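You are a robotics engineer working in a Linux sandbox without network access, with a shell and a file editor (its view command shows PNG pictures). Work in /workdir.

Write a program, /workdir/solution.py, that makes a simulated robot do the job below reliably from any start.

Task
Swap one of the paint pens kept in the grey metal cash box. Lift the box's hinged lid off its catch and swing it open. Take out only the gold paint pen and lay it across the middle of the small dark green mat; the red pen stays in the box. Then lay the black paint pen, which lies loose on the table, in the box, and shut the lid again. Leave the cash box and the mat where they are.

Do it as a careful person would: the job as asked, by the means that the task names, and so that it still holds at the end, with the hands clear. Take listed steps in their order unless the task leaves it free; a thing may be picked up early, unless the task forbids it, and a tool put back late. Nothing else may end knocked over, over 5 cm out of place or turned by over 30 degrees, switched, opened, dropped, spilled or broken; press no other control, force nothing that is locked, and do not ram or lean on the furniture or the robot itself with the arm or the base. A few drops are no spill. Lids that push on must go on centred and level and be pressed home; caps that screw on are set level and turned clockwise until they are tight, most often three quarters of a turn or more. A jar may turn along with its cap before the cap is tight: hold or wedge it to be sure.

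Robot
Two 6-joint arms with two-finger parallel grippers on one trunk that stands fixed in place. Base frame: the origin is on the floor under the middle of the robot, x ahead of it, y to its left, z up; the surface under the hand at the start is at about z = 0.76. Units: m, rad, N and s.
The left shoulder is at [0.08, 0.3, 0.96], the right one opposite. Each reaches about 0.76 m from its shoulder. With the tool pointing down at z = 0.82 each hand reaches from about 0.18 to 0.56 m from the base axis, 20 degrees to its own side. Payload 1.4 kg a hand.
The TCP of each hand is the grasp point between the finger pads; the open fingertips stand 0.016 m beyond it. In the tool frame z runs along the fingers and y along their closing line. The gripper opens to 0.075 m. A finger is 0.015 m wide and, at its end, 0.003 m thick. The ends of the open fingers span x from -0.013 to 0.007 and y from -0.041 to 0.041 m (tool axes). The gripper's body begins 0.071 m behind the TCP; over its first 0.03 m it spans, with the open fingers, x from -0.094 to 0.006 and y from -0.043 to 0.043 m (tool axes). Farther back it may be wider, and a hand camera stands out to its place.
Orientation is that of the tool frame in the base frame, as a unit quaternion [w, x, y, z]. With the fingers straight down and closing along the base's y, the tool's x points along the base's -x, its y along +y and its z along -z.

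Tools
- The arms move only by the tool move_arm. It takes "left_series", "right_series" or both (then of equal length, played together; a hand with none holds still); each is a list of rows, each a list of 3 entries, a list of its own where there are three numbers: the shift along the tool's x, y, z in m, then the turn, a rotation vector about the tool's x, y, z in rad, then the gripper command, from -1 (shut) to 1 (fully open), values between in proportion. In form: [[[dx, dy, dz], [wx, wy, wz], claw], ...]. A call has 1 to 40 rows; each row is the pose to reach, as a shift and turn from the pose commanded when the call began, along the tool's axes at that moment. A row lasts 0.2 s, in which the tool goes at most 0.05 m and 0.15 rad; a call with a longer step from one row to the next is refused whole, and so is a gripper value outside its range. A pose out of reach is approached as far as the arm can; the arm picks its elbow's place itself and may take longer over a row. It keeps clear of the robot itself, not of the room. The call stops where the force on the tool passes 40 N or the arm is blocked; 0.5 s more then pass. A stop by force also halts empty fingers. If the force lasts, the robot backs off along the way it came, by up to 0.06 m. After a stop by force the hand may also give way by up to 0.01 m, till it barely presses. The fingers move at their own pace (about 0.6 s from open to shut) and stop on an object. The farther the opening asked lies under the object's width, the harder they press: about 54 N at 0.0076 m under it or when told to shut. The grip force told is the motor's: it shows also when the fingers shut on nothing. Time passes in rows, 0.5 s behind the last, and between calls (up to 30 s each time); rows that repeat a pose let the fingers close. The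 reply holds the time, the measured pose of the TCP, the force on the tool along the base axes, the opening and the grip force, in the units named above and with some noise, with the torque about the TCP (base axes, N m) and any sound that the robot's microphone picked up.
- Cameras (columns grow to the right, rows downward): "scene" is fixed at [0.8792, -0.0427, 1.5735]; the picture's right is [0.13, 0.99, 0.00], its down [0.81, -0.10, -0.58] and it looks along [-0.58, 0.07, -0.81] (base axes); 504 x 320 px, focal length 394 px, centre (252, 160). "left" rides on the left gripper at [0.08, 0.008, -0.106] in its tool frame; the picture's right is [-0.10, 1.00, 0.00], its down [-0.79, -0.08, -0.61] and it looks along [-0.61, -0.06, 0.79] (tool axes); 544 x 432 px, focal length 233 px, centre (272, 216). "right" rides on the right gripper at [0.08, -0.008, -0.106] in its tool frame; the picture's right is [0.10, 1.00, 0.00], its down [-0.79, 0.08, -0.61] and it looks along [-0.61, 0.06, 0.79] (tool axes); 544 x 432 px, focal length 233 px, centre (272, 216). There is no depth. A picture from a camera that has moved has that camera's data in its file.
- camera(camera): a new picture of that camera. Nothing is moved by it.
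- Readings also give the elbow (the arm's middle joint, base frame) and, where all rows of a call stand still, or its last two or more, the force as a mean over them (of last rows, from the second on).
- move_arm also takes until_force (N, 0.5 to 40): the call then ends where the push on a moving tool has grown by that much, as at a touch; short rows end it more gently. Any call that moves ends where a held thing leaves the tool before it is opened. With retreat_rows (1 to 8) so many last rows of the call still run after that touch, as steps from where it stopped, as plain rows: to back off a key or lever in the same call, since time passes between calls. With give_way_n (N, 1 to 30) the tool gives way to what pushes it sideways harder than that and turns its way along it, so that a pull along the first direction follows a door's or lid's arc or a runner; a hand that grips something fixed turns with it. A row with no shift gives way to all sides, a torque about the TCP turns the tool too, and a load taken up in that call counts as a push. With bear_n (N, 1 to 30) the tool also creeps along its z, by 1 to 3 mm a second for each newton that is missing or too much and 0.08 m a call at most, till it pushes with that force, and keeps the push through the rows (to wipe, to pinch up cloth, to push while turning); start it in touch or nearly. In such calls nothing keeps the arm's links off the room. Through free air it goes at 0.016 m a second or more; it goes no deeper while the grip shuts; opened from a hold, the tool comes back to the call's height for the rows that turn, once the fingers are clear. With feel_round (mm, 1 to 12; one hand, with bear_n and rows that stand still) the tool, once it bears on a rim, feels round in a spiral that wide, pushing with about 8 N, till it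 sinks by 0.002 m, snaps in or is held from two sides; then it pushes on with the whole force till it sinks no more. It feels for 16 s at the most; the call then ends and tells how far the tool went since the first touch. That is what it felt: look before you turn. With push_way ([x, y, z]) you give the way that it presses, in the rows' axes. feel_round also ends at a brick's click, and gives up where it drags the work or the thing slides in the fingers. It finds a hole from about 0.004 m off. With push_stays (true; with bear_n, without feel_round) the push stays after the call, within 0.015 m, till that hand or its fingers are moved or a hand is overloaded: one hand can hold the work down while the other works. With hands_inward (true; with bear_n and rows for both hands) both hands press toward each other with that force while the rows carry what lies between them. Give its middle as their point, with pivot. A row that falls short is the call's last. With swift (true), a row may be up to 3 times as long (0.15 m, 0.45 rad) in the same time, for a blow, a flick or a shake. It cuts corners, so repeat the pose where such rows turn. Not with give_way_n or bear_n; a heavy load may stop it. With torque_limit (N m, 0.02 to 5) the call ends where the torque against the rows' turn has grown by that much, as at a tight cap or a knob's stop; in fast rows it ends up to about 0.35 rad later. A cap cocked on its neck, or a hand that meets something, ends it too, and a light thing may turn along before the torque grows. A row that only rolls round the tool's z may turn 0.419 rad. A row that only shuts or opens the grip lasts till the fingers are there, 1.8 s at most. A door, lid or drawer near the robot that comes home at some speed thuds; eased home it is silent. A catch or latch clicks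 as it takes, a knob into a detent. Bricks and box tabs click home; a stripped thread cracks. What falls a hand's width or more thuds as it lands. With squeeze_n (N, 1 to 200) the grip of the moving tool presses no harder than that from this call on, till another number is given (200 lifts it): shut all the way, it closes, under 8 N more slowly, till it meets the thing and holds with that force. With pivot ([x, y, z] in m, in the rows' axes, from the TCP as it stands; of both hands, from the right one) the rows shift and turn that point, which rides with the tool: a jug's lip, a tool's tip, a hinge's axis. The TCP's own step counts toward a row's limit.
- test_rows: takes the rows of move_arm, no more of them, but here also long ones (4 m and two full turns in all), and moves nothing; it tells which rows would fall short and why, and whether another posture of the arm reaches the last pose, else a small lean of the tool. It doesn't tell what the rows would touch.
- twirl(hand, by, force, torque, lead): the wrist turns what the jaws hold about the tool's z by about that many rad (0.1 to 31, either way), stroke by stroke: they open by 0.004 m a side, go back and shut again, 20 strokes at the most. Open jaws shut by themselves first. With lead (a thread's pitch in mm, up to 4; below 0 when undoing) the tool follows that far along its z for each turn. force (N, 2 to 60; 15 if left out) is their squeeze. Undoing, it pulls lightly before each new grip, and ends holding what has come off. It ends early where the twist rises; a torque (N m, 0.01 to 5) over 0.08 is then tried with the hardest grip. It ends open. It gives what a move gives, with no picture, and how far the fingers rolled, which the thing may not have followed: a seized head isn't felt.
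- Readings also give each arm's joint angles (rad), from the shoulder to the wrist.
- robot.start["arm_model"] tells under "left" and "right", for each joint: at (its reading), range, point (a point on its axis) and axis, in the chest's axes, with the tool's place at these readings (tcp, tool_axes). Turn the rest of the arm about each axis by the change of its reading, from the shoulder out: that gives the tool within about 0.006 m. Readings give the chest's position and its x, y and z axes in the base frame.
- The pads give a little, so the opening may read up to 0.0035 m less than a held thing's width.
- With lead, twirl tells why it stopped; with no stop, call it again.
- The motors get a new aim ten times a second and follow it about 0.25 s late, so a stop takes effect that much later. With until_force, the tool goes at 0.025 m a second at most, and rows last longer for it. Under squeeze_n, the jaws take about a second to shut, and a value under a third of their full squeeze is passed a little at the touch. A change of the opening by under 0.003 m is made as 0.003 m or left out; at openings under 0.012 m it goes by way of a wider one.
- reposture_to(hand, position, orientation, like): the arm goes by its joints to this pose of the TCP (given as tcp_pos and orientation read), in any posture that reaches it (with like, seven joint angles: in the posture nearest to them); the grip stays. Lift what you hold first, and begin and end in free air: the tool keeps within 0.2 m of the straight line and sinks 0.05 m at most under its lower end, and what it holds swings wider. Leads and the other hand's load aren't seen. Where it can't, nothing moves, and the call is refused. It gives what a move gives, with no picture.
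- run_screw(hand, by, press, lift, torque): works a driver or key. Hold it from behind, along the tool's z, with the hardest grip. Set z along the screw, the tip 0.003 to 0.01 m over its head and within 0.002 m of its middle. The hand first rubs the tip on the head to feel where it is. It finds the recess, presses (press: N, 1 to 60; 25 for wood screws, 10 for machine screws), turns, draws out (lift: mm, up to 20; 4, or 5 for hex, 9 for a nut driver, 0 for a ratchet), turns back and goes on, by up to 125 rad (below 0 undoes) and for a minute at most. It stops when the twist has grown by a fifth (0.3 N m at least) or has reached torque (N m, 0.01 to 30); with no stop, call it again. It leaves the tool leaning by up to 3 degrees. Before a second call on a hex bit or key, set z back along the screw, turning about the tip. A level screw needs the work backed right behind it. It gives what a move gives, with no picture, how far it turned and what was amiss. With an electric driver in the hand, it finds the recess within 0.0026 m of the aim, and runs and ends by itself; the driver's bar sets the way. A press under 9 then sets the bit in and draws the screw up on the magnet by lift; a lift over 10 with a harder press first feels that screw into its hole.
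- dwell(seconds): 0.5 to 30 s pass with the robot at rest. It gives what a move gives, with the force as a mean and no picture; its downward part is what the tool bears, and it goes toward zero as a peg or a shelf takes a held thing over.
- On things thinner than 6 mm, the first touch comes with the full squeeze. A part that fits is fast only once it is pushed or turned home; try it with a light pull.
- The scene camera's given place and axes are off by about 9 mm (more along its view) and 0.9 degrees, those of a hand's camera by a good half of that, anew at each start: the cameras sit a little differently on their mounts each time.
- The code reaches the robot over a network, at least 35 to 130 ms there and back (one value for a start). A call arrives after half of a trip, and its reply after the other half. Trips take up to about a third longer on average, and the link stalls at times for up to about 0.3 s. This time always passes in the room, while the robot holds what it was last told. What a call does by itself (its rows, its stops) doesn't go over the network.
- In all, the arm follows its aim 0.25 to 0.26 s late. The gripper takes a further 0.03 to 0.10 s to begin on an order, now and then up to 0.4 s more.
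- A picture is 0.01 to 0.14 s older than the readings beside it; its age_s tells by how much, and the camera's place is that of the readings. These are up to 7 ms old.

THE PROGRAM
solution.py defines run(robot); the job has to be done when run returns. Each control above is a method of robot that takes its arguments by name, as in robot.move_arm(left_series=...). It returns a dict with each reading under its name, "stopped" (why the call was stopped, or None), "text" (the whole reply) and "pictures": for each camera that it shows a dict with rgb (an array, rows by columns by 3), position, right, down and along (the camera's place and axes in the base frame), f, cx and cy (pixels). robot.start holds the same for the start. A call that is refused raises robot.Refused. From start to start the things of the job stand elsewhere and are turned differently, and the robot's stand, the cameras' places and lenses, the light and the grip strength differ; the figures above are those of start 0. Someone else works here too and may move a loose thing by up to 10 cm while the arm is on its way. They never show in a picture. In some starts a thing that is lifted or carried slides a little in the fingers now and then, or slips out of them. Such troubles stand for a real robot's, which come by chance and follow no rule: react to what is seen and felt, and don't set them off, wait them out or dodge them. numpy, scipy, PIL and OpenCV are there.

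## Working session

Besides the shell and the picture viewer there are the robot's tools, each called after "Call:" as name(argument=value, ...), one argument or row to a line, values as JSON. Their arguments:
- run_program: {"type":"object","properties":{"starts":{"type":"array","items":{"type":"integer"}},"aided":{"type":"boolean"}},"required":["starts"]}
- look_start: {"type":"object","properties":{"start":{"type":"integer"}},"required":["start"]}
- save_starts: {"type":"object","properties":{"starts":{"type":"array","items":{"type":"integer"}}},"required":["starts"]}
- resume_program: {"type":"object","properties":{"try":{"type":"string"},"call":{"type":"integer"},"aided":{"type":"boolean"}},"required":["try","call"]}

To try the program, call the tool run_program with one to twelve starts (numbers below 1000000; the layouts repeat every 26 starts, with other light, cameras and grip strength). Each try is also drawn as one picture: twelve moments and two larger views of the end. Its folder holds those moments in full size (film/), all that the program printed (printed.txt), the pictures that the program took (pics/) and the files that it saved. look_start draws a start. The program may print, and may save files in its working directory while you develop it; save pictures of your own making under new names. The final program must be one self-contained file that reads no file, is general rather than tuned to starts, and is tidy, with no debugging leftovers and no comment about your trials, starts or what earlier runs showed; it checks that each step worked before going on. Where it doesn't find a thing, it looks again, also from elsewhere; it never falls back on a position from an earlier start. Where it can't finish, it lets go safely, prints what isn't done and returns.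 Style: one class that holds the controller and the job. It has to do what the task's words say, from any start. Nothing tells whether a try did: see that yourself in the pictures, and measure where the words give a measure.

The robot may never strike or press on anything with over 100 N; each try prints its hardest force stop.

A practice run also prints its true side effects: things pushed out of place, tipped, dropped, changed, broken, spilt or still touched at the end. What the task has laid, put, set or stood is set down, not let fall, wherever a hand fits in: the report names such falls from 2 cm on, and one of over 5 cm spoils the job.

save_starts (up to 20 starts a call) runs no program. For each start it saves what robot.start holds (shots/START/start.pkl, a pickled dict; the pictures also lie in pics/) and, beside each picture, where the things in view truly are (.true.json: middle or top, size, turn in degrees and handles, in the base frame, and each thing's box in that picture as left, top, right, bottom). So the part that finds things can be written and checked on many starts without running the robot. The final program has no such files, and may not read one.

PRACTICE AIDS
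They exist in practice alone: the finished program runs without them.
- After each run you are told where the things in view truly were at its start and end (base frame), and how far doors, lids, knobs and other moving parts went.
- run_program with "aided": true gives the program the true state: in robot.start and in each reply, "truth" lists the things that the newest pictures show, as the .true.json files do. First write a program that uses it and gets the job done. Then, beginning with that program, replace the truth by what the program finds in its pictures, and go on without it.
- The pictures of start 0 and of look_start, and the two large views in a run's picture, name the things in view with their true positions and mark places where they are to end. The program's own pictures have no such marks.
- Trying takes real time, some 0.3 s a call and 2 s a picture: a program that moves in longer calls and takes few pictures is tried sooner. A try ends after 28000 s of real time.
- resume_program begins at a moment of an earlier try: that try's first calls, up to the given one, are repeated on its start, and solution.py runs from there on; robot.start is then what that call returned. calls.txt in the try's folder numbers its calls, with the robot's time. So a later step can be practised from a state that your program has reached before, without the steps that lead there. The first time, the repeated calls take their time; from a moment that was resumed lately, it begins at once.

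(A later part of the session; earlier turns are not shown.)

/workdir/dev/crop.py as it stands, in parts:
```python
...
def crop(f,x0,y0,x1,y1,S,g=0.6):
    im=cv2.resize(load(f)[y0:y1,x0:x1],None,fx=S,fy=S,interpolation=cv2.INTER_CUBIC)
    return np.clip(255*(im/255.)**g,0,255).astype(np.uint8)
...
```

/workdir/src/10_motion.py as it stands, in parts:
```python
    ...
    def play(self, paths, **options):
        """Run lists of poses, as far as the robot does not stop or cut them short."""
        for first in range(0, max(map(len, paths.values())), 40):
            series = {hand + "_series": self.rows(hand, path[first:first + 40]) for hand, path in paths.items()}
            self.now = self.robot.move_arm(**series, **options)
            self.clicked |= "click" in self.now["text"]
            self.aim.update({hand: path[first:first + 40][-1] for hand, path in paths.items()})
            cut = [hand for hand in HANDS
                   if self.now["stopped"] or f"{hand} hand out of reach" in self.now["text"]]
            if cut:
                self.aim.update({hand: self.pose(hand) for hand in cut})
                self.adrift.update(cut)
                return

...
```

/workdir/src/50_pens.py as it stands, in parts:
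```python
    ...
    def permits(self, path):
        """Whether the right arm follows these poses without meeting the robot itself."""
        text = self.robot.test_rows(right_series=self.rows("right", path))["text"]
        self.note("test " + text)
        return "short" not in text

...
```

Call:
run_program(
  starts=[100,101,102,103,104,105,106,107,108,109,110,111],
)

```text
start 100: the program ran to its end; ended at 270 s after 169 calls; force stops 0; side effects: none; picture: runs/069_start100/film.png
truly, at the start (base frame, m): cash box lid middle [0.52, 0.048, 0.836], turned to -0.0 degrees (shut 0.0, open 105.0); paint pen middle [0.486, 0.033, 0.77], turned -90.0 degrees; small craft mat middle [0.434, -0.24, 0.761], turned -35.0 degrees; paint pen middle [0.386, -0.13, 0.766], turned -90.0 degrees; paint pen cap middle [0.333, -0.131, 0.766], turned -90.0 degrees; 35 dollar hang tag middle [0.395, 0.537, 0.76], turned 180.0 degrees; 50 dollar hang tag middle [0.452, 0.537, 0.76], turned -177.0 degrees; 25 dollar hang tag middle [0.338, 0.537, 0.76], turned 177.0 degrees; tape backing middle [0.624, -0.186, 0.76], its own corners [[0.66, -0.166, 0.76], [0.586, -0.17, 0.76], [0.588, -0.206, 0.76], [0.663, -0.202, 0.76]], 100% lying open; cash box middle [0.52, 0.05, 0.786], turned 0.0 degrees; tape backing middle [0.677, -0.293, 0.76], its own corners [[0.68, -0.266, 0.76], [0.653, -0.28, 0.76], [0.674, -0.319, 0.76], [0.701, -0.305, 0.76]], 100% lying open; ribbon offcut middle [0.69, -0.417, 0.762]; fern gift bow middle [0.703, 0.441, 0.986], turned -88.0 degrees; fern gift bag middle [0.736, 0.451, 0.861]; body mist bottle middle [0.75, 0.409, 0.855], turned -85.0 degrees; water glass middle [0.35, -0.683, 0.813], turned -90.0 degrees
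truly, at the end (base frame, m): cash box lid middle [0.528, 0.05, 0.836], turned to -0.0 degrees (shut 0.0, open 105.0); paint pen middle [0.44, -0.233, 0.769], turned -38.0 degrees; small craft mat middle [0.434, -0.24, 0.761], turned -35.0 degrees; paint pen cap middle [0.408, -0.275, 0.77], turned -38.0 degrees; 25 dollar hang tag middle [0.338, 0.537, 0.76], turned 177.0 degrees; 35 dollar hang tag middle [0.395, 0.537, 0.76], turned 180.0 degrees; 50 dollar hang tag middle [0.452, 0.537, 0.76], turned -177.0 degrees; water glass middle [0.35, -0.683, 0.813], turned -90.0 degrees; tape backing middle [0.624, -0.186, 0.76], its own corners [[0.66, -0.166, 0.76], [0.586, -0.17, 0.76], [0.588, -0.206, 0.76], [0.663, -0.202, 0.76]], 100% lying open; cash box middle [0.528, 0.053, 0.786], turned -5.0 degrees; tape backing middle [0.677, -0.293, 0.76], its own corners [[0.68, -0.266, 0.76], [0.653, -0.28, 0.76], [0.674, -0.319, 0.76], [0.701, -0.305, 0.76]], 100% lying open; fern gift bow middle [0.703, 0.441, 0.986], turned -88.0 degrees; ribbon offcut middle [0.69, -0.417, 0.762]
truly, parts that move: cash box lid turns from 0 (shut) to 105 (open) degrees: -0 at the start, -0 to 105 on the way, -0 at the end
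The gold pen lies across the mat, the black pen is in the box and the lid is shut.

start 101: the program ran to its end; ended at 290 s after 280 calls; force stops 0; side effects: none; picture: runs/069_start101/film.png
truly, at the start (base frame, m): cash box lid middle [0.47, 0.148, 0.836], turned to -0.0 degrees (shut 0.0, open 105.0); small craft mat middle [0.406, -0.133, 0.761], turned -153.0 degrees; paint pen middle [0.336, -0.03, 0.766], turned -90.0 degrees; cash box middle [0.47, 0.15, 0.786], turned 0.0 degrees; ribbon offcut middle [0.64, -0.317, 0.762]; tape backing middle [0.627, -0.193, 0.76], its own corners [[0.63, -0.166, 0.76], [0.603, -0.18, 0.76], [0.624, -0.219, 0.76], [0.651, -0.205, 0.76]], 100% lying open; tape backing middle [0.574, -0.086, 0.76], its own corners [[0.61, -0.066, 0.76], [0.536, -0.07, 0.76], [0.538, -0.106, 0.76], [0.613, -0.102, 0.76]], 100% lying open; paper scrap middle [0.633, -0.452, 0.761], its own corners [[0.679, -0.416, 0.76], [0.574, -0.45, 0.76], [0.586, -0.488, 0.76], [0.691, -0.454, 0.76]], 100% lying open; water glass middle [0.3, -0.583, 0.813], turned -90.0 degrees; paint pen cap middle [0.283, -0.031, 0.766], turned -90.0 degrees; soap box middle [0.665, -0.506, 0.79], turned -164.0 degrees; empty gift bag middle [0.415, -0.665, 0.861]; packed bath pouf middle [0.646, 0.567, 0.815], turned -86.0 degrees; clear cap middle [0.7, 0.509, 0.934], turned -85.0 degrees; body mist bottle middle [0.7, 0.509, 0.855], turned -85.0 degrees; curling ribbon coil middle [0.732, 0.188, 0.772]
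truly, at the end (base frame, m): cash box lid middle [0.472, 0.149, 0.836], turned to -0.0 degrees (shut 0.0, open 105.0); paint pen middle [0.404, -0.122, 0.769], turned 27.0 degrees; small craft mat middle [0.407, -0.132, 0.761], turned -153.0 degrees; paint pen cap middle [0.428, -0.169, 0.77], turned 27.0 degrees; water glass middle [0.3, -0.583, 0.813], turned -90.0 degrees; cash box middle [0.472, 0.151, 0.786], turned -1.0 degrees; empty gift bag middle [0.415, -0.665, 0.861]; ribbon offcut middle [0.64, -0.317, 0.762]; paper scrap middle [0.633, -0.452, 0.761], its own corners [[0.679, -0.416, 0.76], [0.574, -0.45, 0.76], [0.586, -0.488, 0.76], [0.691, -0.454, 0.76]], 100% lying open; tape backing middle [0.627, -0.193, 0.76], its own corners [[0.63, -0.166, 0.76], [0.603, -0.18, 0.76], [0.624, -0.219, 0.76], [0.651, -0.205, 0.76]], 100% lying open; tape backing middle [0.574, -0.086, 0.76], its own corners [[0.61, -0.066, 0.76], [0.536, -0.07, 0.76], [0.538, -0.106, 0.76], [0.613, -0.102, 0.76]], 100% lying open; packed bath pouf middle [0.646, 0.567, 0.815], turned -86.0 degrees; clear cap middle [0.7, 0.509, 0.934], turned -85.0 degrees; fern gift bag front handle middle [0.671, 0.545, 1.003], turned -88.0 degrees; body mist bottle middle [0.7, 0.509, 0.855], turned -85.0 degrees; fern gift bag middle [0.686, 0.551, 0.861]
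truly, parts that move: cash box lid turns from 0 (shut) to 105 (open) degrees: -0 at the start, -0 to 105 on the way, -0 at the end
The gold pen lies across the mat, the black pen is in the box and the lid is shut.

start 102: the program ran to its end; ended at 281 s after 243 calls; force stops 0; side effects: none; picture: runs/069_start102/film.png
truly, at the start (base frame, m): cash box lid middle [0.47, 0.148, 0.836], turned to -0.0 degrees (shut 0.0, open 105.0); small craft mat middle [0.416, -0.229, 0.761], turned 122.0 degrees; paint pen middle [0.336, -0.03, 0.766], turned -90.0 degrees; cash box middle [0.47, 0.15, 0.786], turned 0.0 degrees; ribbon offcut middle [0.64, -0.317, 0.762]; tape backing middle [0.627, -0.193, 0.76], its own corners [[0.63, -0.166, 0.76], [0.603, -0.18, 0.76], [0.624, -0.219, 0.76], [0.651, -0.205, 0.76]], 100% lying open; tape backing middle [0.574, -0.086, 0.76], its own corners [[0.61, -0.066, 0.76], [0.536, -0.07, 0.76], [0.538, -0.106, 0.76], [0.613, -0.102, 0.76]], 100% lying open; water glass middle [0.3, -0.583, 0.813], turned -90.0 degrees; paper scrap middle [0.633, -0.452, 0.761], its own corners [[0.679, -0.416, 0.76], [0.574, -0.45, 0.76], [0.586, -0.488, 0.76], [0.691, -0.454, 0.76]], 100% lying open; paint pen cap middle [0.283, -0.031, 0.766], turned -90.0 degrees; soap box middle [0.665, -0.506, 0.79], turned -164.0 degrees; empty gift bag middle [0.415, -0.665, 0.861]; packed bath pouf middle [0.646, 0.567, 0.815], turned -86.0 degrees; body mist bottle middle [0.7, 0.509, 0.855], turned -85.0 degrees; curling ribbon coil middle [0.732, 0.188, 0.772]; curling ribbon middle [0.735, 0.185, 0.763]
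truly, at the end (base frame, m): cash box lid middle [0.48, 0.152, 0.836], turned to -0.0 degrees (shut 0.0, open 105.0); paint pen middle [0.418, -0.227, 0.768], turned -60.0 degrees; small craft mat middle [0.416, -0.229, 0.761], turned 122.0 degrees; paint pen cap middle [0.373, -0.254, 0.769], turned -60.0 degrees; water glass middle [0.3, -0.583, 0.813], turned -90.0 degrees; cash box middle [0.48, 0.154, 0.786], turned -3.0 degrees; paint pen middle [0.495, 0.153, 0.77], turned -93.0 degrees; empty gift bag middle [0.415, -0.665, 0.861]; ribbon offcut middle [0.64, -0.317, 0.762]; paper scrap middle [0.633, -0.452, 0.761], its own corners [[0.679, -0.416, 0.76], [0.574, -0.45, 0.76], [0.586, -0.488, 0.76], [0.691, -0.454, 0.76]], 100% lying open; tape backing middle [0.627, -0.193, 0.76], its own corners [[0.63, -0.166, 0.76], [0.603, -0.18, 0.76], [0.624, -0.219, 0.76], [0.651, -0.205, 0.76]], 100% lying open; tape backing middle [0.574, -0.086, 0.76], its own corners [[0.61, -0.066, 0.76], [0.536, -0.07, 0.76], [0.538, -0.106, 0.76], [0.613, -0.102, 0.76]], 100% lying open; soap box middle [0.665, -0.506, 0.79], turned -164.0 degrees; packed bath pouf middle [0.646, 0.567, 0.815], turned -86.0 degrees; body mist bottle middle [0.7, 0.509, 0.855], turned -85.0 degrees; fern gift bag middle [0.686, 0.551, 0.861]
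truly, parts that move: cash box lid turns from 0 (shut) to 105 (open) degrees: -0 at the start, -0 to 105 on the way, -0 at the end
The gold pen lies across the mat, the black pen is in the box and the lid is shut.

start 103: the program ran to its end; ended at 271 s after 175 calls; force stops 0; side effects: none; picture: runs/069_start103/film.png
truly, at the start (base frame, m): cash box lid middle [0.57, 0.048, 0.836], turned to -0.0 degrees (shut 0.0, open 105.0); paint pen middle [0.536, 0.033, 0.77], turned -90.0 degrees; small craft mat middle [0.575, -0.329, 0.761], turned 12.0 degrees; paint pen middle [0.436, -0.13, 0.766], turned -90.0 degrees; paint pen cap middle [0.383, -0.131, 0.766], turned -90.0 degrees; 25 dollar hang tag middle [0.388, 0.537, 0.76], turned 177.0 degrees; 35 dollar hang tag middle [0.445, 0.537, 0.76], turned 180.0 degrees; 50 dollar hang tag middle [0.502, 0.537, 0.76], turned -177.0 degrees; paint pen cap middle [0.484, 0.032, 0.77], turned -90.0 degrees; cash box middle [0.57, 0.05, 0.786], turned 0.0 degrees; tape backing middle [0.674, -0.186, 0.76], its own corners [[0.71, -0.166, 0.76], [0.636, -0.17, 0.76], [0.638, -0.206, 0.76], [0.713, -0.202, 0.76]], 100% lying open; tape backing middle [0.727, -0.293, 0.76], its own corners [[0.73, -0.266, 0.76], [0.703, -0.28, 0.76], [0.724, -0.319, 0.76], [0.751, -0.305, 0.76]], 100% lying open; ribbon offcut middle [0.74, -0.417, 0.762]; water glass middle [0.4, -0.683, 0.813], turned -90.0 degrees; fern gift bag middle [0.786, 0.451, 0.861]; paper scrap middle [0.733, -0.552, 0.761], its own corners [[0.779, -0.516, 0.76], [0.674, -0.55, 0.76], [0.686, -0.588, 0.76], [0.791, -0.554, 0.76]], 100% lying open
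truly, at the end (base frame, m): cash box lid middle [0.576, 0.061, 0.836], turned to -0.0 degrees (shut 0.0, open 105.0); paint pen middle [0.576, -0.331, 0.768], turned -164.0 degrees; small craft mat middle [0.575, -0.329, 0.761], turned 12.0 degrees; paint pen middle [0.55, 0.036, 0.77], turned -88.0 degrees; 25 dollar hang tag middle [0.388, 0.537, 0.76], turned 177.0 degrees; 35 dollar hang tag middle [0.445, 0.537, 0.76], turned 180.0 degrees; paint pen cap middle [0.56, -0.281, 0.769], turned -164.0 degrees; 50 dollar hang tag middle [0.502, 0.537, 0.76], turned -177.0 degrees; water glass middle [0.4, -0.683, 0.813], turned -90.0 degrees; cash box middle [0.576, 0.063, 0.786], turned 2.0 degrees; tape backing middle [0.674, -0.186, 0.76], its own corners [[0.71, -0.166, 0.76], [0.636, -0.17, 0.76], [0.638, -0.206, 0.76], [0.713, -0.202, 0.76]], 100% lying open
truly, parts that move: cash box lid turns from 0 (shut) to 105 (open) degrees: -0 at the start, -0 to 105 on the way, -0 at the end
The gold pen lies across the mat, the black pen is in the box and the lid is shut.

start 104: the program ran to its end; ended at 330 s after 208 calls; force stops 0; side effects: none; picture: runs/069_start104/film.png
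truly, at the start (base frame, m): cash box lid middle [0.52, 0.098, 0.836], turned to -0.0 degrees (shut 0.0, open 105.0); small craft mat middle [0.524, -0.116, 0.761], turned 78.0 degrees; paint pen middle [0.386, -0.08, 0.766], turned -90.0 degrees; cash box middle [0.52, 0.1, 0.786], turned 0.0 degrees; paint pen cap middle [0.333, -0.081, 0.766], turned -90.0 degrees; paint pen middle [0.536, 0.1, 0.77], turned -90.0 degrees; tape backing middle [0.624, -0.136, 0.76], its own corners [[0.66, -0.116, 0.76], [0.586, -0.12, 0.76], [0.588, -0.156, 0.76], [0.663, -0.152, 0.76]], 100% lying open; tape backing middle [0.677, -0.243, 0.76], its own corners [[0.68, -0.216, 0.76], [0.653, -0.23, 0.76], [0.674, -0.269, 0.76], [0.701, -0.255, 0.76]], 100% lying open; 35 dollar hang tag middle [0.395, 0.587, 0.76], turned 180.0 degrees; 50 dollar hang tag middle [0.452, 0.587, 0.76], turned -177.0 degrees; ribbon offcut middle [0.69, -0.367, 0.762]; packed bath pouf middle [0.696, 0.517, 0.815], turned -86.0 degrees; fern gift bow middle [0.703, 0.491, 0.986], turned -88.0 degrees; body mist bottle middle [0.75, 0.459, 0.855], turned -85.0 degrees; fern gift bag middle [0.736, 0.501, 0.861]; fern gift bag front handle middle [0.721, 0.495, 1.003], turned -88.0 degrees
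truly, at the end (base frame, m): cash box lid middle [0.523, 0.106, 0.836], turned to -0.0 degrees (shut 0.0, open 105.0); paint pen middle [0.529, -0.116, 0.768], turned -103.0 degrees; small craft mat middle [0.525, -0.116, 0.761], turned 77.0 degrees; 25 dollar hang tag middle [0.338, 0.587, 0.76], turned 177.0 degrees; 35 dollar hang tag middle [0.395, 0.587, 0.76], turned 180.0 degrees; water glass middle [0.35, -0.633, 0.813], turned -90.0 degrees; paint pen cap middle [0.477, -0.105, 0.769], turned -103.0 degrees; 50 dollar hang tag middle [0.452, 0.587, 0.76], turned -177.0 degrees; cash box middle [0.523, 0.108, 0.786], turned 1.0 degrees; tape backing middle [0.624, -0.136, 0.76], its own corners [[0.66, -0.116, 0.76], [0.586, -0.12, 0.76], [0.588, -0.156, 0.76], [0.663, -0.152, 0.76]], 100% lying open; empty gift bag middle [0.465, -0.715, 0.861]; tape backing middle [0.677, -0.243, 0.76], its own corners [[0.68, -0.216, 0.76], [0.653, -0.23, 0.76], [0.674, -0.269, 0.76], [0.701, -0.255, 0.76]], 100% lying open; ribbon offcut middle [0.69, -0.367, 0.762]; fern gift bow middle [0.703, 0.491, 0.986], turned -88.0 degrees; packed bath pouf middle [0.696, 0.517, 0.815], turned -86.0 degrees
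truly, parts that move: cash box lid turns from 0 (shut) to 105 (open) degrees: -0 at the start, -0 to 105 on the way, -0 at the end
The gold pen lies across the mat, the black pen is in the box and the lid is shut.

start 105: the program ran to its end; ended at 291 s after 188 calls; force stops 0; side effects: none; picture: runs/069_start105/film.png
truly, at the start (base frame, m): cash box lid middle [0.52, 0.048, 0.836], turned to -0.0 degrees (shut 0.0, open 105.0); paint pen middle [0.486, 0.033, 0.77], turned -90.0 degrees; small craft mat middle [0.491, -0.358, 0.761], turned -77.0 degrees; paint pen middle [0.386, -0.13, 0.766], turned -90.0 degrees; paint pen cap middle [0.333, -0.131, 0.766], turned -90.0 degrees; 35 dollar hang tag middle [0.395, 0.537, 0.76], turned 180.0 degrees; 50 dollar hang tag middle [0.452, 0.537, 0.76], turned -177.0 degrees; 25 dollar hang tag middle [0.338, 0.537, 0.76], turned 177.0 degrees; tape backing middle [0.624, -0.186, 0.76], its own corners [[0.66, -0.166, 0.76], [0.586, -0.17, 0.76], [0.588, -0.206, 0.76], [0.663, -0.202, 0.76]], 100% lying open; cash box middle [0.52, 0.05, 0.786], turned 0.0 degrees; tape backing middle [0.677, -0.293, 0.76], its own corners [[0.68, -0.266, 0.76], [0.653, -0.28, 0.76], [0.674, -0.319, 0.76], [0.701, -0.305, 0.76]], 100% lying open; packed bath pouf middle [0.696, 0.467, 0.815], turned -86.0 degrees; fern gift bow middle [0.703, 0.441, 0.986], turned -88.0 degrees; fern gift bag middle [0.736, 0.451, 0.861]; body mist bottle middle [0.75, 0.409, 0.855], turned -85.0 degrees; bottle cap middle [0.744, 0.484, 0.914], turned -83.0 degrees
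truly, at the end (base frame, m): cash box lid middle [0.523, 0.052, 0.836], turned to -0.0 degrees (shut 0.0, open 105.0); paint pen middle [0.493, -0.357, 0.768], turned -76.0 degrees; small craft mat middle [0.491, -0.358, 0.761], turned -77.0 degrees; paint pen cap middle [0.443, -0.37, 0.768], turned -76.0 degrees; 25 dollar hang tag middle [0.338, 0.537, 0.76], turned 177.0 degrees; 35 dollar hang tag middle [0.395, 0.537, 0.76], turned 180.0 degrees; 50 dollar hang tag middle [0.452, 0.537, 0.76], turned -177.0 degrees; water glass middle [0.35, -0.683, 0.813], turned -90.0 degrees; tape backing middle [0.624, -0.186, 0.76], its own corners [[0.66, -0.166, 0.76], [0.586, -0.17, 0.76], [0.588, -0.206, 0.76], [0.663, -0.202, 0.76]], 100% lying open; cash box middle [0.523, 0.054, 0.786], turned 1.0 degrees; tape backing middle [0.677, -0.293, 0.76], its own corners [[0.68, -0.266, 0.76], [0.653, -0.28, 0.76], [0.674, -0.319, 0.76], [0.701, -0.305, 0.76]], 100% lying open; fern gift bow middle [0.703, 0.441, 0.986], turned -88.0 degrees; packed bath pouf middle [0.696, 0.467, 0.815], turned -86.0 degrees; ribbon offcut middle [0.69, -0.417, 0.762]
truly, parts that move: cash box lid turns from 0 (shut) to 105 (open) degrees: -0 at the start, -0 to 105 on the way, -0 at the end
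The gold pen lies across the mat, the black pen is in the box and the lid is shut.

start 106: the program ran to its end; ended at 290 s after 183 calls; force stops 0; side effects: none; picture: runs/069_start106/film.png
truly, at the start (base frame, m): cash box lid middle [0.52, 0.098, 0.836], turned to -0.0 degrees (shut 0.0, open 105.0); small craft mat middle [0.541, -0.217, 0.761], turned -78.0 degrees; paint pen middle [0.386, -0.08, 0.766], turned -90.0 degrees; paint pen cap middle [0.333, -0.081, 0.766], turned -90.0 degrees; cash box middle [0.52, 0.1, 0.786], turned 0.0 degrees; tape backing middle [0.624, -0.136, 0.76], its own corners [[0.66, -0.116, 0.76], [0.586, -0.12, 0.76], [0.588, -0.156, 0.76], [0.663, -0.152, 0.76]], 100% lying open; tape backing middle [0.677, -0.243, 0.76], its own corners [[0.68, -0.216, 0.76], [0.653, -0.23, 0.76], [0.674, -0.269, 0.76], [0.701, -0.255, 0.76]], 100% lying open; 35 dollar hang tag middle [0.395, 0.587, 0.76], turned 180.0 degrees; 50 dollar hang tag middle [0.452, 0.587, 0.76], turned -177.0 degrees; ribbon offcut middle [0.69, -0.367, 0.762]; paper scrap middle [0.683, -0.502, 0.761], its own corners [[0.729, -0.466, 0.76], [0.624, -0.5, 0.76], [0.636, -0.538, 0.76], [0.741, -0.504, 0.76]], 100% lying open; fern gift bag middle [0.736, 0.501, 0.861]; soap box middle [0.715, -0.556, 0.79], turned -164.0 degrees; bottle cap middle [0.744, 0.534, 0.914], turned -83.0 degrees; cellophane sleeve middle [0.774, -0.162, 0.76], its own corners [[0.89, -0.147, 0.76], [0.722, -0.058, 0.76], [0.658, -0.177, 0.76], [0.826, -0.266, 0.76]], 100% lying open; empty gift bag middle [0.465, -0.715, 0.861]
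truly, at the end (base frame, m): cash box lid middle [0.521, 0.11, 0.836], turned to -0.0 degrees (shut 0.0, open 105.0); paint pen middle [0.55, -0.214, 0.769], turned -79.0 degrees; small craft mat middle [0.541, -0.217, 0.761], turned -77.0 degrees; paint pen cap middle [0.499, -0.225, 0.769], turned -79.0 degrees; 35 dollar hang tag middle [0.395, 0.587, 0.76], turned 180.0 degrees; water glass middle [0.35, -0.633, 0.813], turned -90.0 degrees; 50 dollar hang tag middle [0.452, 0.587, 0.76], turned -177.0 degrees; cash box middle [0.521, 0.112, 0.786], turned 2.0 degrees; tape backing middle [0.624, -0.136, 0.76], its own corners [[0.66, -0.116, 0.76], [0.586, -0.12, 0.76], [0.588, -0.156, 0.76], [0.663, -0.152, 0.76]], 100% lying open; empty gift bag middle [0.465, -0.715, 0.861]; tape backing middle [0.677, -0.243, 0.76], its own corners [[0.68, -0.216, 0.76], [0.653, -0.23, 0.76], [0.674, -0.269, 0.76], [0.701, -0.255, 0.76]], 100% lying open; ribbon offcut middle [0.69, -0.367, 0.762]
truly, parts that move: cash box lid turns from 0 (shut) to 105 (open) degrees: -0 at the start, -0 to 105 on the way, -0 at the end
The gold pen lies across the mat, the black pen is in the box and the lid is shut.

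start 107: the program ran to its end; ended at 261 s after 179 calls; force stops 0; side effects: none; picture: runs/069_start107/film.png
truly, at the start (base frame, m): cash box lid middle [0.47, 0.098, 0.836], turned to -0.0 degrees (shut 0.0, open 105.0); small craft mat middle [0.392, -0.227, 0.761], turned 138.0 degrees; paint pen middle [0.336, -0.08, 0.766], turned -90.0 degrees; cash box middle [0.47, 0.1, 0.786], turned 0.0 degrees; tape backing middle [0.627, -0.243, 0.76], its own corners [[0.63, -0.216, 0.76], [0.603, -0.23, 0.76], [0.624, -0.269, 0.76], [0.651, -0.255, 0.76]], 100% lying open; tape backing middle [0.574, -0.136, 0.76], its own corners [[0.61, -0.116, 0.76], [0.536, -0.12, 0.76], [0.538, -0.156, 0.76], [0.613, -0.152, 0.76]], 100% lying open; paint pen cap middle [0.283, -0.081, 0.766], turned -90.0 degrees; ribbon offcut middle [0.64, -0.367, 0.762]; 50 dollar hang tag middle [0.402, 0.587, 0.76], turned -177.0 degrees; paper scrap middle [0.633, -0.502, 0.761], its own corners [[0.679, -0.466, 0.76], [0.574, -0.5, 0.76], [0.586, -0.538, 0.76], [0.691, -0.504, 0.76]], 100% lying open; fern gift bow middle [0.653, 0.491, 0.986], turned -88.0 degrees; clear cap middle [0.7, 0.459, 0.934], turned -85.0 degrees; body mist bottle middle [0.7, 0.459, 0.855], turned -85.0 degrees; water glass middle [0.3, -0.633, 0.813], turned -90.0 degrees; fern gift bag middle [0.686, 0.501, 0.861]; fern gift bag front handle middle [0.671, 0.495, 1.003], turned -88.0 degrees
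truly, at the end (base frame, m): cash box lid middle [0.468, 0.099, 0.836], turned to -0.0 degrees (shut 0.0, open 105.0); paint pen middle [0.395, -0.227, 0.768], turned -44.0 degrees; small craft mat middle [0.392, -0.227, 0.761], turned 138.0 degrees; paint pen cap middle [0.359, -0.265, 0.768], turned -44.0 degrees; 50 dollar hang tag middle [0.402, 0.587, 0.76], turned -177.0 degrees; water glass middle [0.3, -0.633, 0.813], turned -90.0 degrees; cash box middle [0.468, 0.101, 0.786], turned 1.0 degrees; tape backing middle [0.627, -0.243, 0.76], its own corners [[0.63, -0.216, 0.76], [0.603, -0.23, 0.76], [0.624, -0.269, 0.76], [0.651, -0.255, 0.76]], 100% lying open; tape backing middle [0.574, -0.136, 0.76], its own corners [[0.61, -0.116, 0.76], [0.536, -0.12, 0.76], [0.538, -0.156, 0.76], [0.613, -0.152, 0.76]], 100% lying open; ribbon offcut middle [0.64, -0.367, 0.762]; empty gift bag back handle middle [0.415, -0.698, 1.007], turned -88.0 degrees; fern gift bow middle [0.653, 0.491, 0.986], turned -88.0 degrees; empty gift bag middle [0.415, -0.715, 0.861]; paper scrap middle [0.633, -0.502, 0.761], its own corners [[0.679, -0.466, 0.76], [0.574, -0.5, 0.76], [0.586, -0.538, 0.76], [0.691, -0.504, 0.76]], 100% lying open; clear cap middle [0.7, 0.459, 0.934], turned -85.0 degrees; fern gift bag front handle middle [0.671, 0.495, 1.003], turned -88.0 degrees
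truly, parts that move: cash box lid turns from 0 (shut) to 105 (open) degrees: -0 at the start, -0 to 105 on the way, -0 at the end
The gold pen lies across the mat, the black pen is in the box and the lid is shut.

start 108: the program ran to its end; ended at 268 s after 180 calls; force stops 0; side effects: none; picture: runs/069_start108/film.png
truly, at the start (base frame, m): cash box lid middle [0.47, 0.098, 0.836], turned to -0.0 degrees (shut 0.0, open 105.0); small craft mat middle [0.405, -0.153, 0.761], turned -41.0 degrees; paint pen middle [0.336, -0.08, 0.766], turned -90.0 degrees; cash box middle [0.47, 0.1, 0.786], turned 0.0 degrees; tape backing middle [0.627, -0.243, 0.76], its own corners [[0.63, -0.216, 0.76], [0.603, -0.23, 0.76], [0.624, -0.269, 0.76], [0.651, -0.255, 0.76]], 100% lying open; tape backing middle [0.574, -0.136, 0.76], its own corners [[0.61, -0.116, 0.76], [0.536, -0.12, 0.76], [0.538, -0.156, 0.76], [0.613, -0.152, 0.76]], 100% lying open; paint pen cap middle [0.283, -0.081, 0.766], turned -90.0 degrees; ribbon offcut middle [0.64, -0.367, 0.762]; 50 dollar hang tag middle [0.402, 0.587, 0.76], turned -177.0 degrees; paper scrap middle [0.633, -0.502, 0.761], its own corners [[0.679, -0.466, 0.76], [0.574, -0.5, 0.76], [0.586, -0.538, 0.76], [0.691, -0.504, 0.76]], 100% lying open; fern gift bow middle [0.653, 0.491, 0.986], turned -88.0 degrees; fern gift bag middle [0.686, 0.501, 0.861]; water glass middle [0.3, -0.633, 0.813], turned -90.0 degrees; fern gift bag front handle middle [0.671, 0.495, 1.003], turned -88.0 degrees; cellophane sleeve middle [0.724, -0.162, 0.76], its own corners [[0.84, -0.147, 0.76], [0.672, -0.058, 0.76], [0.608, -0.177, 0.76], [0.776, -0.266, 0.76]], 100% lying open; bottle cap middle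 [0.694, 0.534, 0.914], turned -83.0 degrees
truly, at the end (base frame, m): cash box lid middle [0.474, 0.102, 0.836], turned to -0.0 degrees (shut 0.0, open 105.0); paint pen middle [0.412, -0.149, 0.768], turned -43.0 degrees; small craft mat middle [0.408, -0.151, 0.761], turned -41.0 degrees; cash box top [0.474, 0.104, 0.764], turned 0.0 degrees; paint pen cap middle [0.377, -0.188, 0.768], turned -43.0 degrees; 50 dollar hang tag middle [0.402, 0.587, 0.76], turned -177.0 degrees; water glass middle [0.3, -0.633, 0.813], turned -90.0 degrees; cash box middle [0.474, 0.104, 0.786], turned 0.0 degrees; tape backing middle [0.574, -0.136, 0.76], its own corners [[0.61, -0.116, 0.76], [0.536, -0.12, 0.76], [0.538, -0.156, 0.76], [0.613, -0.152, 0.76]], 100% lying open; tape backing middle [0.627, -0.243, 0.76], its own corners [[0.63, -0.216, 0.76], [0.603, -0.23, 0.76], [0.624, -0.269, 0.76], [0.651, -0.255, 0.76]], 100% lying open; ribbon offcut middle [0.64, -0.367, 0.762]; fern gift bow middle [0.653, 0.491, 0.986], turned -88.0 degrees; empty gift bag middle [0.415, -0.715, 0.861]; paper scrap middle [0.633, -0.502, 0.761], its own corners [[0.679, -0.466, 0.76], [0.574, -0.5, 0.76], [0.586, -0.538, 0.76], [0.691, -0.504, 0.76]], 100% lying open; fern gift bag front handle middle [0.671, 0.495, 1.003], turned -88.0 degrees; fern gift bag middle [0.686, 0.501, 0.861]
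truly, parts that move: cash box lid turns from 0 (shut) to 105 (open) degrees: -0 at the start, -0 to 105 on the way, -0 at the end
The gold pen lies across the mat, the black pen is in the box and the lid is shut.

start 109: the program ran to its end; ended at 355 s after 224 calls; force stops 1, the hardest at 40 N; side effects: none; picture: runs/069_start109/film.png
truly, at the start (base frame, m): cash box lid middle [0.52, 0.098, 0.836], turned to -0.0 degrees (shut 0.0, open 105.0); small craft mat middle [0.488, -0.258, 0.761], turned 159.0 degrees; paint pen middle [0.386, -0.08, 0.766], turned -90.0 degrees; paint pen cap middle [0.333, -0.081, 0.766], turned -90.0 degrees; cash box middle [0.52, 0.1, 0.786], turned 0.0 degrees; tape backing middle [0.624, -0.136, 0.76], its own corners [[0.66, -0.116, 0.76], [0.586, -0.12, 0.76], [0.588, -0.156, 0.76], [0.663, -0.152, 0.76]], 100% lying open; tape backing middle [0.677, -0.243, 0.76], its own corners [[0.68, -0.216, 0.76], [0.653, -0.23, 0.76], [0.674, -0.269, 0.76], [0.701, -0.255, 0.76]], 100% lying open; 35 dollar hang tag middle [0.395, 0.587, 0.76], turned 180.0 degrees; 50 dollar hang tag middle [0.452, 0.587, 0.76], turned -177.0 degrees; 25 dollar hang tag middle [0.338, 0.587, 0.76], turned 177.0 degrees; water glass middle [0.35, -0.633, 0.813], turned -90.0 degrees; packed bath pouf middle [0.696, 0.517, 0.815], turned -86.0 degrees; body mist bottle middle [0.75, 0.459, 0.855], turned -85.0 degrees; fern gift bag middle [0.736, 0.501, 0.861]; bottle cap middle [0.744, 0.534, 0.914], turned -83.0 degrees; soap box middle [0.715, -0.556, 0.79], turned -164.0 degrees
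truly, at the end (base frame, m): cash box lid middle [0.522, 0.103, 0.836], turned to -0.0 degrees (shut 0.0, open 105.0); paint pen middle [0.479, -0.257, 0.769], turned -27.0 degrees; small craft mat middle [0.474, -0.267, 0.761], turned 158.0 degrees; paint pen cap middle [0.456, -0.304, 0.769], turned -27.0 degrees; 25 dollar hang tag middle [0.338, 0.587, 0.76], turned 177.0 degrees; 35 dollar hang tag middle [0.395, 0.587, 0.76], turned 180.0 degrees; water glass middle [0.35, -0.633, 0.813], turned -90.0 degrees; 50 dollar hang tag middle [0.452, 0.587, 0.76], turned -177.0 degrees; cash box middle [0.522, 0.105, 0.786], turned 0.0 degrees; tape backing middle [0.624, -0.136, 0.76], its own corners [[0.66, -0.116, 0.76], [0.586, -0.12, 0.76], [0.588, -0.156, 0.76], [0.663, -0.152, 0.76]], 100% lying open; empty gift bag middle [0.465, -0.715, 0.861]; tape backing middle [0.677, -0.243, 0.76], its own corners [[0.68, -0.216, 0.76], [0.653, -0.23, 0.76], [0.674, -0.269, 0.76], [0.701, -0.255, 0.76]], 100% lying open; packed bath pouf middle [0.696, 0.517, 0.815], turned -86.0 degrees
truly, parts that move: cash box lid turns from 0 (shut) to 105 (open) degrees: -0 at the start, -0 to 105 on the way, -0 at the end
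The gold pen lies across the mat, the black pen is in the box and the lid is shut.

start 110: the program ran to its end; ended at 282 s after 172 calls; force stops 0; side effects: none; picture: runs/069_start110/film.png
truly, at the start (base frame, m): cash box lid middle [0.52, 0.098, 0.836], turned to -0.0 degrees (shut 0.0, open 105.0); small craft mat middle [0.502, -0.219, 0.761], turned -148.0 degrees; paint pen middle [0.386, -0.08, 0.766], turned -90.0 degrees; paint pen cap middle [0.333, -0.081, 0.766], turned -90.0 degrees; cash box middle [0.52, 0.1, 0.786], turned 0.0 degrees; tape backing middle [0.624, -0.136, 0.76], its own corners [[0.66, -0.116, 0.76], [0.586, -0.12, 0.76], [0.588, -0.156, 0.76], [0.663, -0.152, 0.76]], 100% lying open; tape backing middle [0.677, -0.243, 0.76], its own corners [[0.68, -0.216, 0.76], [0.653, -0.23, 0.76], [0.674, -0.269, 0.76], [0.701, -0.255, 0.76]], 100% lying open; 35 dollar hang tag middle [0.395, 0.587, 0.76], turned 180.0 degrees; 50 dollar hang tag middle [0.452, 0.587, 0.76], turned -177.0 degrees; 25 dollar hang tag middle [0.338, 0.587, 0.76], turned 177.0 degrees; ribbon offcut middle [0.69, -0.367, 0.762]; packed bath pouf middle [0.696, 0.517, 0.815], turned -86.0 degrees; body mist bottle middle [0.75, 0.459, 0.855], turned -85.0 degrees; fern gift bag middle [0.736, 0.501, 0.861]; bottle cap middle [0.744, 0.534, 0.914], turned -83.0 degrees; soap box middle [0.715, -0.556, 0.79], turned -164.0 degrees
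truly, at the end (base frame, m): cash box lid middle [0.523, 0.1, 0.836], turned to -0.0 degrees (shut 0.0, open 105.0); paint pen middle [0.507, -0.221, 0.768], turned -142.0 degrees; small craft mat middle [0.502, -0.219, 0.761], turned -148.0 degrees; cash box top [0.523, 0.102, 0.764], turned -1.0 degrees; paint pen cap middle [0.474, -0.18, 0.769], turned -142.0 degrees; 25 dollar hang tag middle [0.338, 0.587, 0.76], turned 177.0 degrees; 35 dollar hang tag middle [0.395, 0.587, 0.76], turned 180.0 degrees; water glass middle [0.35, -0.633, 0.813], turned -90.0 degrees; 50 dollar hang tag middle [0.452, 0.587, 0.76], turned -177.0 degrees; cash box middle [0.523, 0.102, 0.786], turned -1.0 degrees; empty gift bag middle [0.465, -0.715, 0.861]; tape backing middle [0.624, -0.136, 0.76], its own corners [[0.66, -0.116, 0.76], [0.586, -0.12, 0.76], [0.588, -0.156, 0.76], [0.663, -0.152, 0.76]], 100% lying open; tape backing middle [0.677, -0.243, 0.76], its own corners [[0.68, -0.216, 0.76], [0.653, -0.23, 0.76], [0.674, -0.269, 0.76], [0.701, -0.255, 0.76]], 100% lying open; packed bath pouf middle [0.696, 0.517, 0.815], turned -86.0 degrees
truly, parts that move: cash box lid turns from 0 (shut) to 105 (open) degrees: -0 at the start, -0 to 105 on the way, -0 at the end
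The gold pen lies across the mat, the black pen is in the box and the lid is shut.

start 111: the program ran to its end; ended at 258 s after 171 calls; force stops 0; side effects: none; picture: runs/069_start111/film.png
truly, at the start (base frame, m): cash box lid middle [0.52, 0.098, 0.836], turned to -0.0 degrees (shut 0.0, open 105.0); small craft mat middle [0.529, -0.119, 0.761], turned -67.0 degrees; paint pen middle [0.386, -0.08, 0.766], turned -90.0 degrees; cash box middle [0.52, 0.1, 0.786], turned 0.0 degrees; paint pen cap middle [0.333, -0.081, 0.766], turned -90.0 degrees; tape backing middle [0.624, -0.136, 0.76], its own corners [[0.66, -0.116, 0.76], [0.586, -0.12, 0.76], [0.588, -0.156, 0.76], [0.663, -0.152, 0.76]], 100% lying open; tape backing middle [0.677, -0.243, 0.76], its own corners [[0.68, -0.216, 0.76], [0.653, -0.23, 0.76], [0.674, -0.269, 0.76], [0.701, -0.255, 0.76]], 100% lying open; 35 dollar hang tag middle [0.395, 0.587, 0.76], turned 180.0 degrees; 50 dollar hang tag middle [0.452, 0.587, 0.76], turned -177.0 degrees; 25 dollar hang tag middle [0.338, 0.587, 0.76], turned 177.0 degrees; ribbon offcut middle [0.69, -0.367, 0.762]; water glass middle [0.35, -0.633, 0.813], turned -90.0 degrees; paper scrap middle [0.683, -0.502, 0.761], its own corners [[0.729, -0.466, 0.76], [0.624, -0.5, 0.76], [0.636, -0.538, 0.76], [0.741, -0.504, 0.76]], 100% lying open; fern gift bag middle [0.736, 0.501, 0.861]; soap box middle [0.715, -0.556, 0.79], turned -164.0 degrees; empty gift bag middle [0.465, -0.715, 0.861]
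truly, at the end (base frame, m): cash box lid middle [0.523, 0.115, 0.836], turned to -0.0 degrees (shut 0.0, open 105.0); paint pen middle [0.536, -0.115, 0.769], turned -69.0 degrees; small craft mat middle [0.529, -0.119, 0.761], turned -68.0 degrees; 25 dollar hang tag middle [0.338, 0.587, 0.76], turned 177.0 degrees; 35 dollar hang tag middle [0.395, 0.587, 0.76], turned 180.0 degrees; paint pen cap middle [0.488, -0.135, 0.77], turned -69.0 degrees; water glass middle [0.35, -0.633, 0.813], turned -90.0 degrees; 50 dollar hang tag middle [0.452, 0.587, 0.76], turned -177.0 degrees; cash box middle [0.522, 0.117, 0.786], turned 2.0 degrees; empty gift bag back handle middle [0.465, -0.698, 1.007], turned -88.0 degrees; empty gift bag middle [0.465, -0.715, 0.861]; tape backing middle [0.624, -0.136, 0.76], its own corners [[0.66, -0.116, 0.76], [0.586, -0.12, 0.76], [0.588, -0.156, 0.76], [0.663, -0.152, 0.76]], 100% lying open; tape backing middle [0.677, -0.243, 0.76], its own corners [[0.68, -0.216, 0.76], [0.653, -0.23, 0.76], [0.674, -0.269, 0.76], [0.701, -0.255, 0.76]], 100% lying open; ribbon offcut middle [0.69, -0.367, 0.762]
truly, parts that move: cash box lid turns from 0 (shut) to 105 (open) degrees: -0 at the start, -0 to 105 on the way, -0 at the end
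The gold pen lies across the mat, the black pen is in the box and the lid is shut.
```

```bash
cd /workdir; ls runs/069_start109 runs/069_start109/pics | head -100 | tr '\n' ' '; echo; awk '{print $1,$2,$4}' runs/069_start109/calls.txt | sed -n 1,230p | tr '\n' ';' | sed 's/move_arm/m/g; s/test_rows/t/g' | cut -c1-3000; grep -v "move_arm$\|test_rows$\|camera$" runs/069_start109/calls.txt | head
```

```text
runs/069_start109: calls.txt film film.png pics printed.txt solution.py  runs/069_start109/pics: 000_left.json 000_left.png 000_right.json 000_right.png 000_scene.json 000_scene.png 002_right.json 002_right.png 003_scene.json 003_scene.png 005_right.json 005_right.png 008_scene.json 008_scene.png 050_right.json 050_right.png 051_right.json 051_right.png 052_scene.json 052_scene.png 054_right.json 054_right.png 055_scene.json 055_scene.png 057_right.json 057_right.png 060_right.json 060_right.png 061_right.json 061_right.png 065_right.json 065_right.png 083_right.json 083_right.png 098_right.json 098_right.png 102_right.json 102_right.png 114_right.json 114_right.png 123_right.json 123_right.png 125_right.json 125_right.png 129_right.json 129_right.png 145_right.json 145_right.png 159_right.json 159_right.png 171_right.json 171_right.png 179_right.json 179_right.png 181_right.json 181_right.png 183_right.json 183_right.png 184_right.json 184_right.png 186_right.json 186_right.png 190_right.json 190_right.png 208_right.json 208_right.png 233_right.json 233_right.png 234_right.json 234_right.png 236_right.json 236_right.png 238_right.json 238_right.png 239_right.json 239_right.png 245_scene.json 245_scene.png 
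1 1.2 m;2 1.3 camera;3 1.4 camera;4 4.6 m;5 4.7 camera;6 8.5 m;7 8.6 camera;8 9.8 m;9 12.8 m;10 13.6 m;11 14.4 m;12 15.3 m;13 16.1 m;14 16.9 m;15 17.8 m;16 18.6 m;17 19.4 m;18 20.2 m;19 21.0 m;20 21.8 m;21 22.8 m;22 24.0 m;23 24.8 m;24 25.6 m;25 26.9 m;26 28.1 m;27 29.9 m;28 33.5 m;29 34.5 m;30 36.6 m;31 38.4 m;32 39.6 m;33 40.4 m;34 41.9 m;35 46.6 m;36 52.6 m;37 55.2 m;38 56.5 m;39 60.1 m;40 61.0 m;41 61.0 camera;42 61.4 camera;43 61.7 camera;44 63.2 m;45 63.4 camera;46 63.5 camera;47 65.8 m;48 65.9 camera;49 69.1 m;50 69.2 camera;51 69.5 camera;52 70.0 t;53 70.3 t;54 71.2 m;55 71.3 camera;56 71.7 t;57 71.8 t;58 73.1 m;59 75.9 m;60 78.8 m;61 81.6 m;62 84.4 m;63 87.2 m;64 90.0 m;65 91.2 m;66 91.4 t;67 92.7 m;68 95.5 m;69 95.6 camera;70 96.0 t;71 98.8 m;72 101.6 m;73 103.4 m;74 106.2 m;75 109.3 m;76 111.1 m;77 112.3 m;78 113.9 m;79 114.1 t;80 116.9 m;81 117.0 camera;82 118.0 t;83 118.8 m;84 118.9 camera;85 119.7 t;86 122.7 m;87 125.5 m;88 128.3 m;89 131.1 m;90 133.9 m;91 136.8 m;92 139.6 m;93 140.8 m;94 140.9 camera;95 141.8 t;96 145.0 m;97 146.2 m;98 147.4 m;99 149.0 m;100 151.8 m;101 151.9 camera;102 152.8 m;103 152.9 camera;104 153.9 t;105 154.1 t;106 157.1 m;107 157.2 camera;108 157.4 t;109 157.5 t;110 158.8 m;111 161.4 m;112 164.1 m;113 166.7 m;114 169.3 m;115 171.9 m;116 174.5 m;117 175.7 m;118 175.9 t;119 177.2 m;120 179.9 m;121 180.0 camera;122 180.2 t;123 182.8 m;124 185.5 m;125 187.1 m;126 189.7 m;127 192.3 m;128 194.3 m;129 195.5 m;130 197.1 m;131 197.4 t;132 198.2 m;133 198.3 camera;134 199.2 t;135 202.0 m;136 204.6 m;137 207.2 m;138 209.8 m;139 212.4 m;140 215.0 m;141 217.6 m;142 218.8 m;143 218.9 camera;144 219.7 t;145 222.7 m;146 223.9 m;147 225.3 m;148 226.9 m;149 229.5 m;150 229.6 camera;151 230.5 m;152 230.6 camera;153 233.7 m;154 233.8 camera;155 234.1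 camera;156 235.6 m;157 235.7 camera;158 236.3 t;159 236.5 t;160 238.1 m;161 238.2 camera;162 238.5 t;163 238.6 t;164 239.6 m;165 240.8 m;166 243.4 m;167 246.0 m;168 248.6 m;169 251.2 m;170 253.8 m;171 256.4 m;172 259.2 m;173 260.4 m;174 260.6 t;175 261.9 m;176 264.5 m;177 264.6 camera;178 264.9 t;179 267.5 m;180 270.5 m;181 272.1 m;182 274.9 m;183 277.5 m;184 279.3 m;185 280.5 m;186 282.1 m;187 282.3 t;188 284.3 m;189 287.2 m;190 290.0 m;191 292.9 m;192 295.8 m;193 298.6 m;194 301.4 m;195 304.2 m;196 305.6 m;197 307.2 m;198 308.7 m;199 308.8 camera;200 309.2 camera;201 311.8 m;202 311.9 camera;203 315.0 m;204 315.1 camera;205 315.4 camera;206 319.1 m;207 319.9 m;208 325.6 m;209 329.1 m;210 329.2 camera;211 331.3 m;212 334.1 m;213 335.8 m;214 337.1 m;215 339.3 m;216 340.9 m;217 343.2 m;218 346.6 m;219 348.0 m;220 349.0 m;221 350.0 m;222 353.2 m;223 354.0 reposture_to;224 354.8 reposture_to;
223 354.0 s reposture_to
224 354.8 s reposture_to
```

View /workdir/runs/069_start109/film.png

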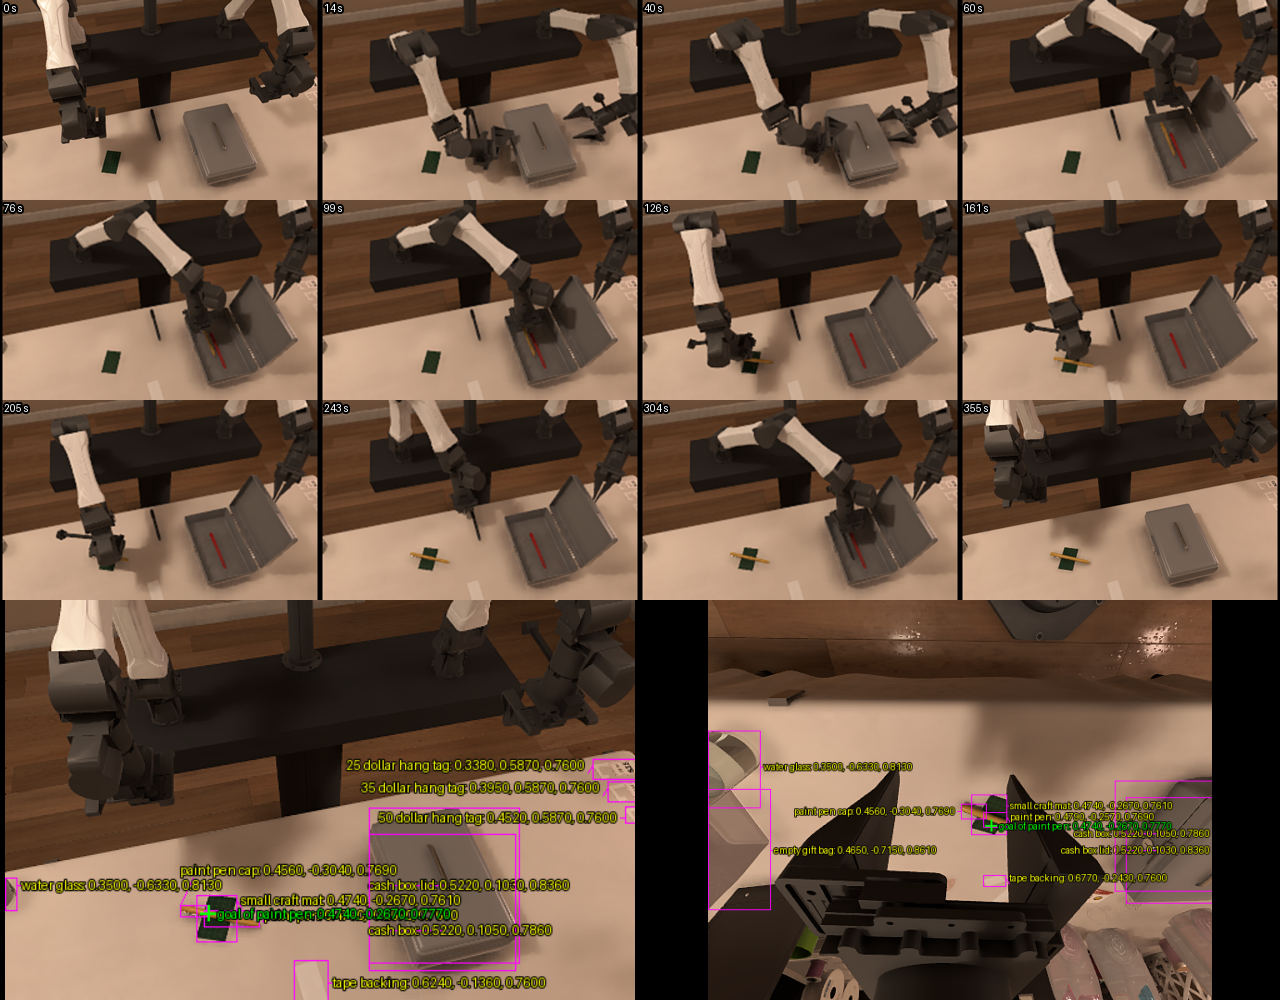

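```bash
cd /workdir; cat > dev/sheet.py <<'EOF'
import sys,glob,cv2,numpy as np
def sheet(files,cols,out='/workdir/pics/v.png',w=320,crop=None):
    ims=[]
    for f in files:
        im=cv2.imread(f)
        if crop and 'right' in f: im=im[crop[1]:crop[3],crop[0]:crop[2]]
        im=cv2.resize(im,(w,int(w*0.75)),interpolation=cv2.INTER_AREA)
        g=np.clip(np.power(im/255.,0.7)*255,0,255).astype(np.uint8)
        cv2.putText(g,f.split('/')[-3][4:]+' '+f.split('/')[-1][:3],(3,14),0,0.45,(0,255,255),1); ims.append(g)
    while len(ims)%cols: ims.append(np.zeros_like(ims[0]))
    cv2.imwrite(out,np.vstack([np.hstack(ims[i:i+cols]) for i in range(0,len(ims),cols)]))
if __name__=='__main__':
    if sys.argv[1]=='last':
        fs=[sorted(glob.glob(d+'/pics/*_right.png'))[-1] for d in sorted(glob.glob(f'/workdir/runs/{sys.argv[2]}*'))]
        sheet(fs,4,crop=(100,90,440,345))
    else:
        sheet([glob.glob(f'/workdir/runs/{sys.argv[1]}/pics/{int(n):03d}_*.png')[0] for n in sys.argv[2:]],4,'/workdir/pics/w.png',crop=(100,90,440,345))
EOF
python dev/sheet.py last 069; python dev/sheet.py 069_start109 102 114 123 125 129 145 159 171 179 181 236 057
```

```text
(no output)
```

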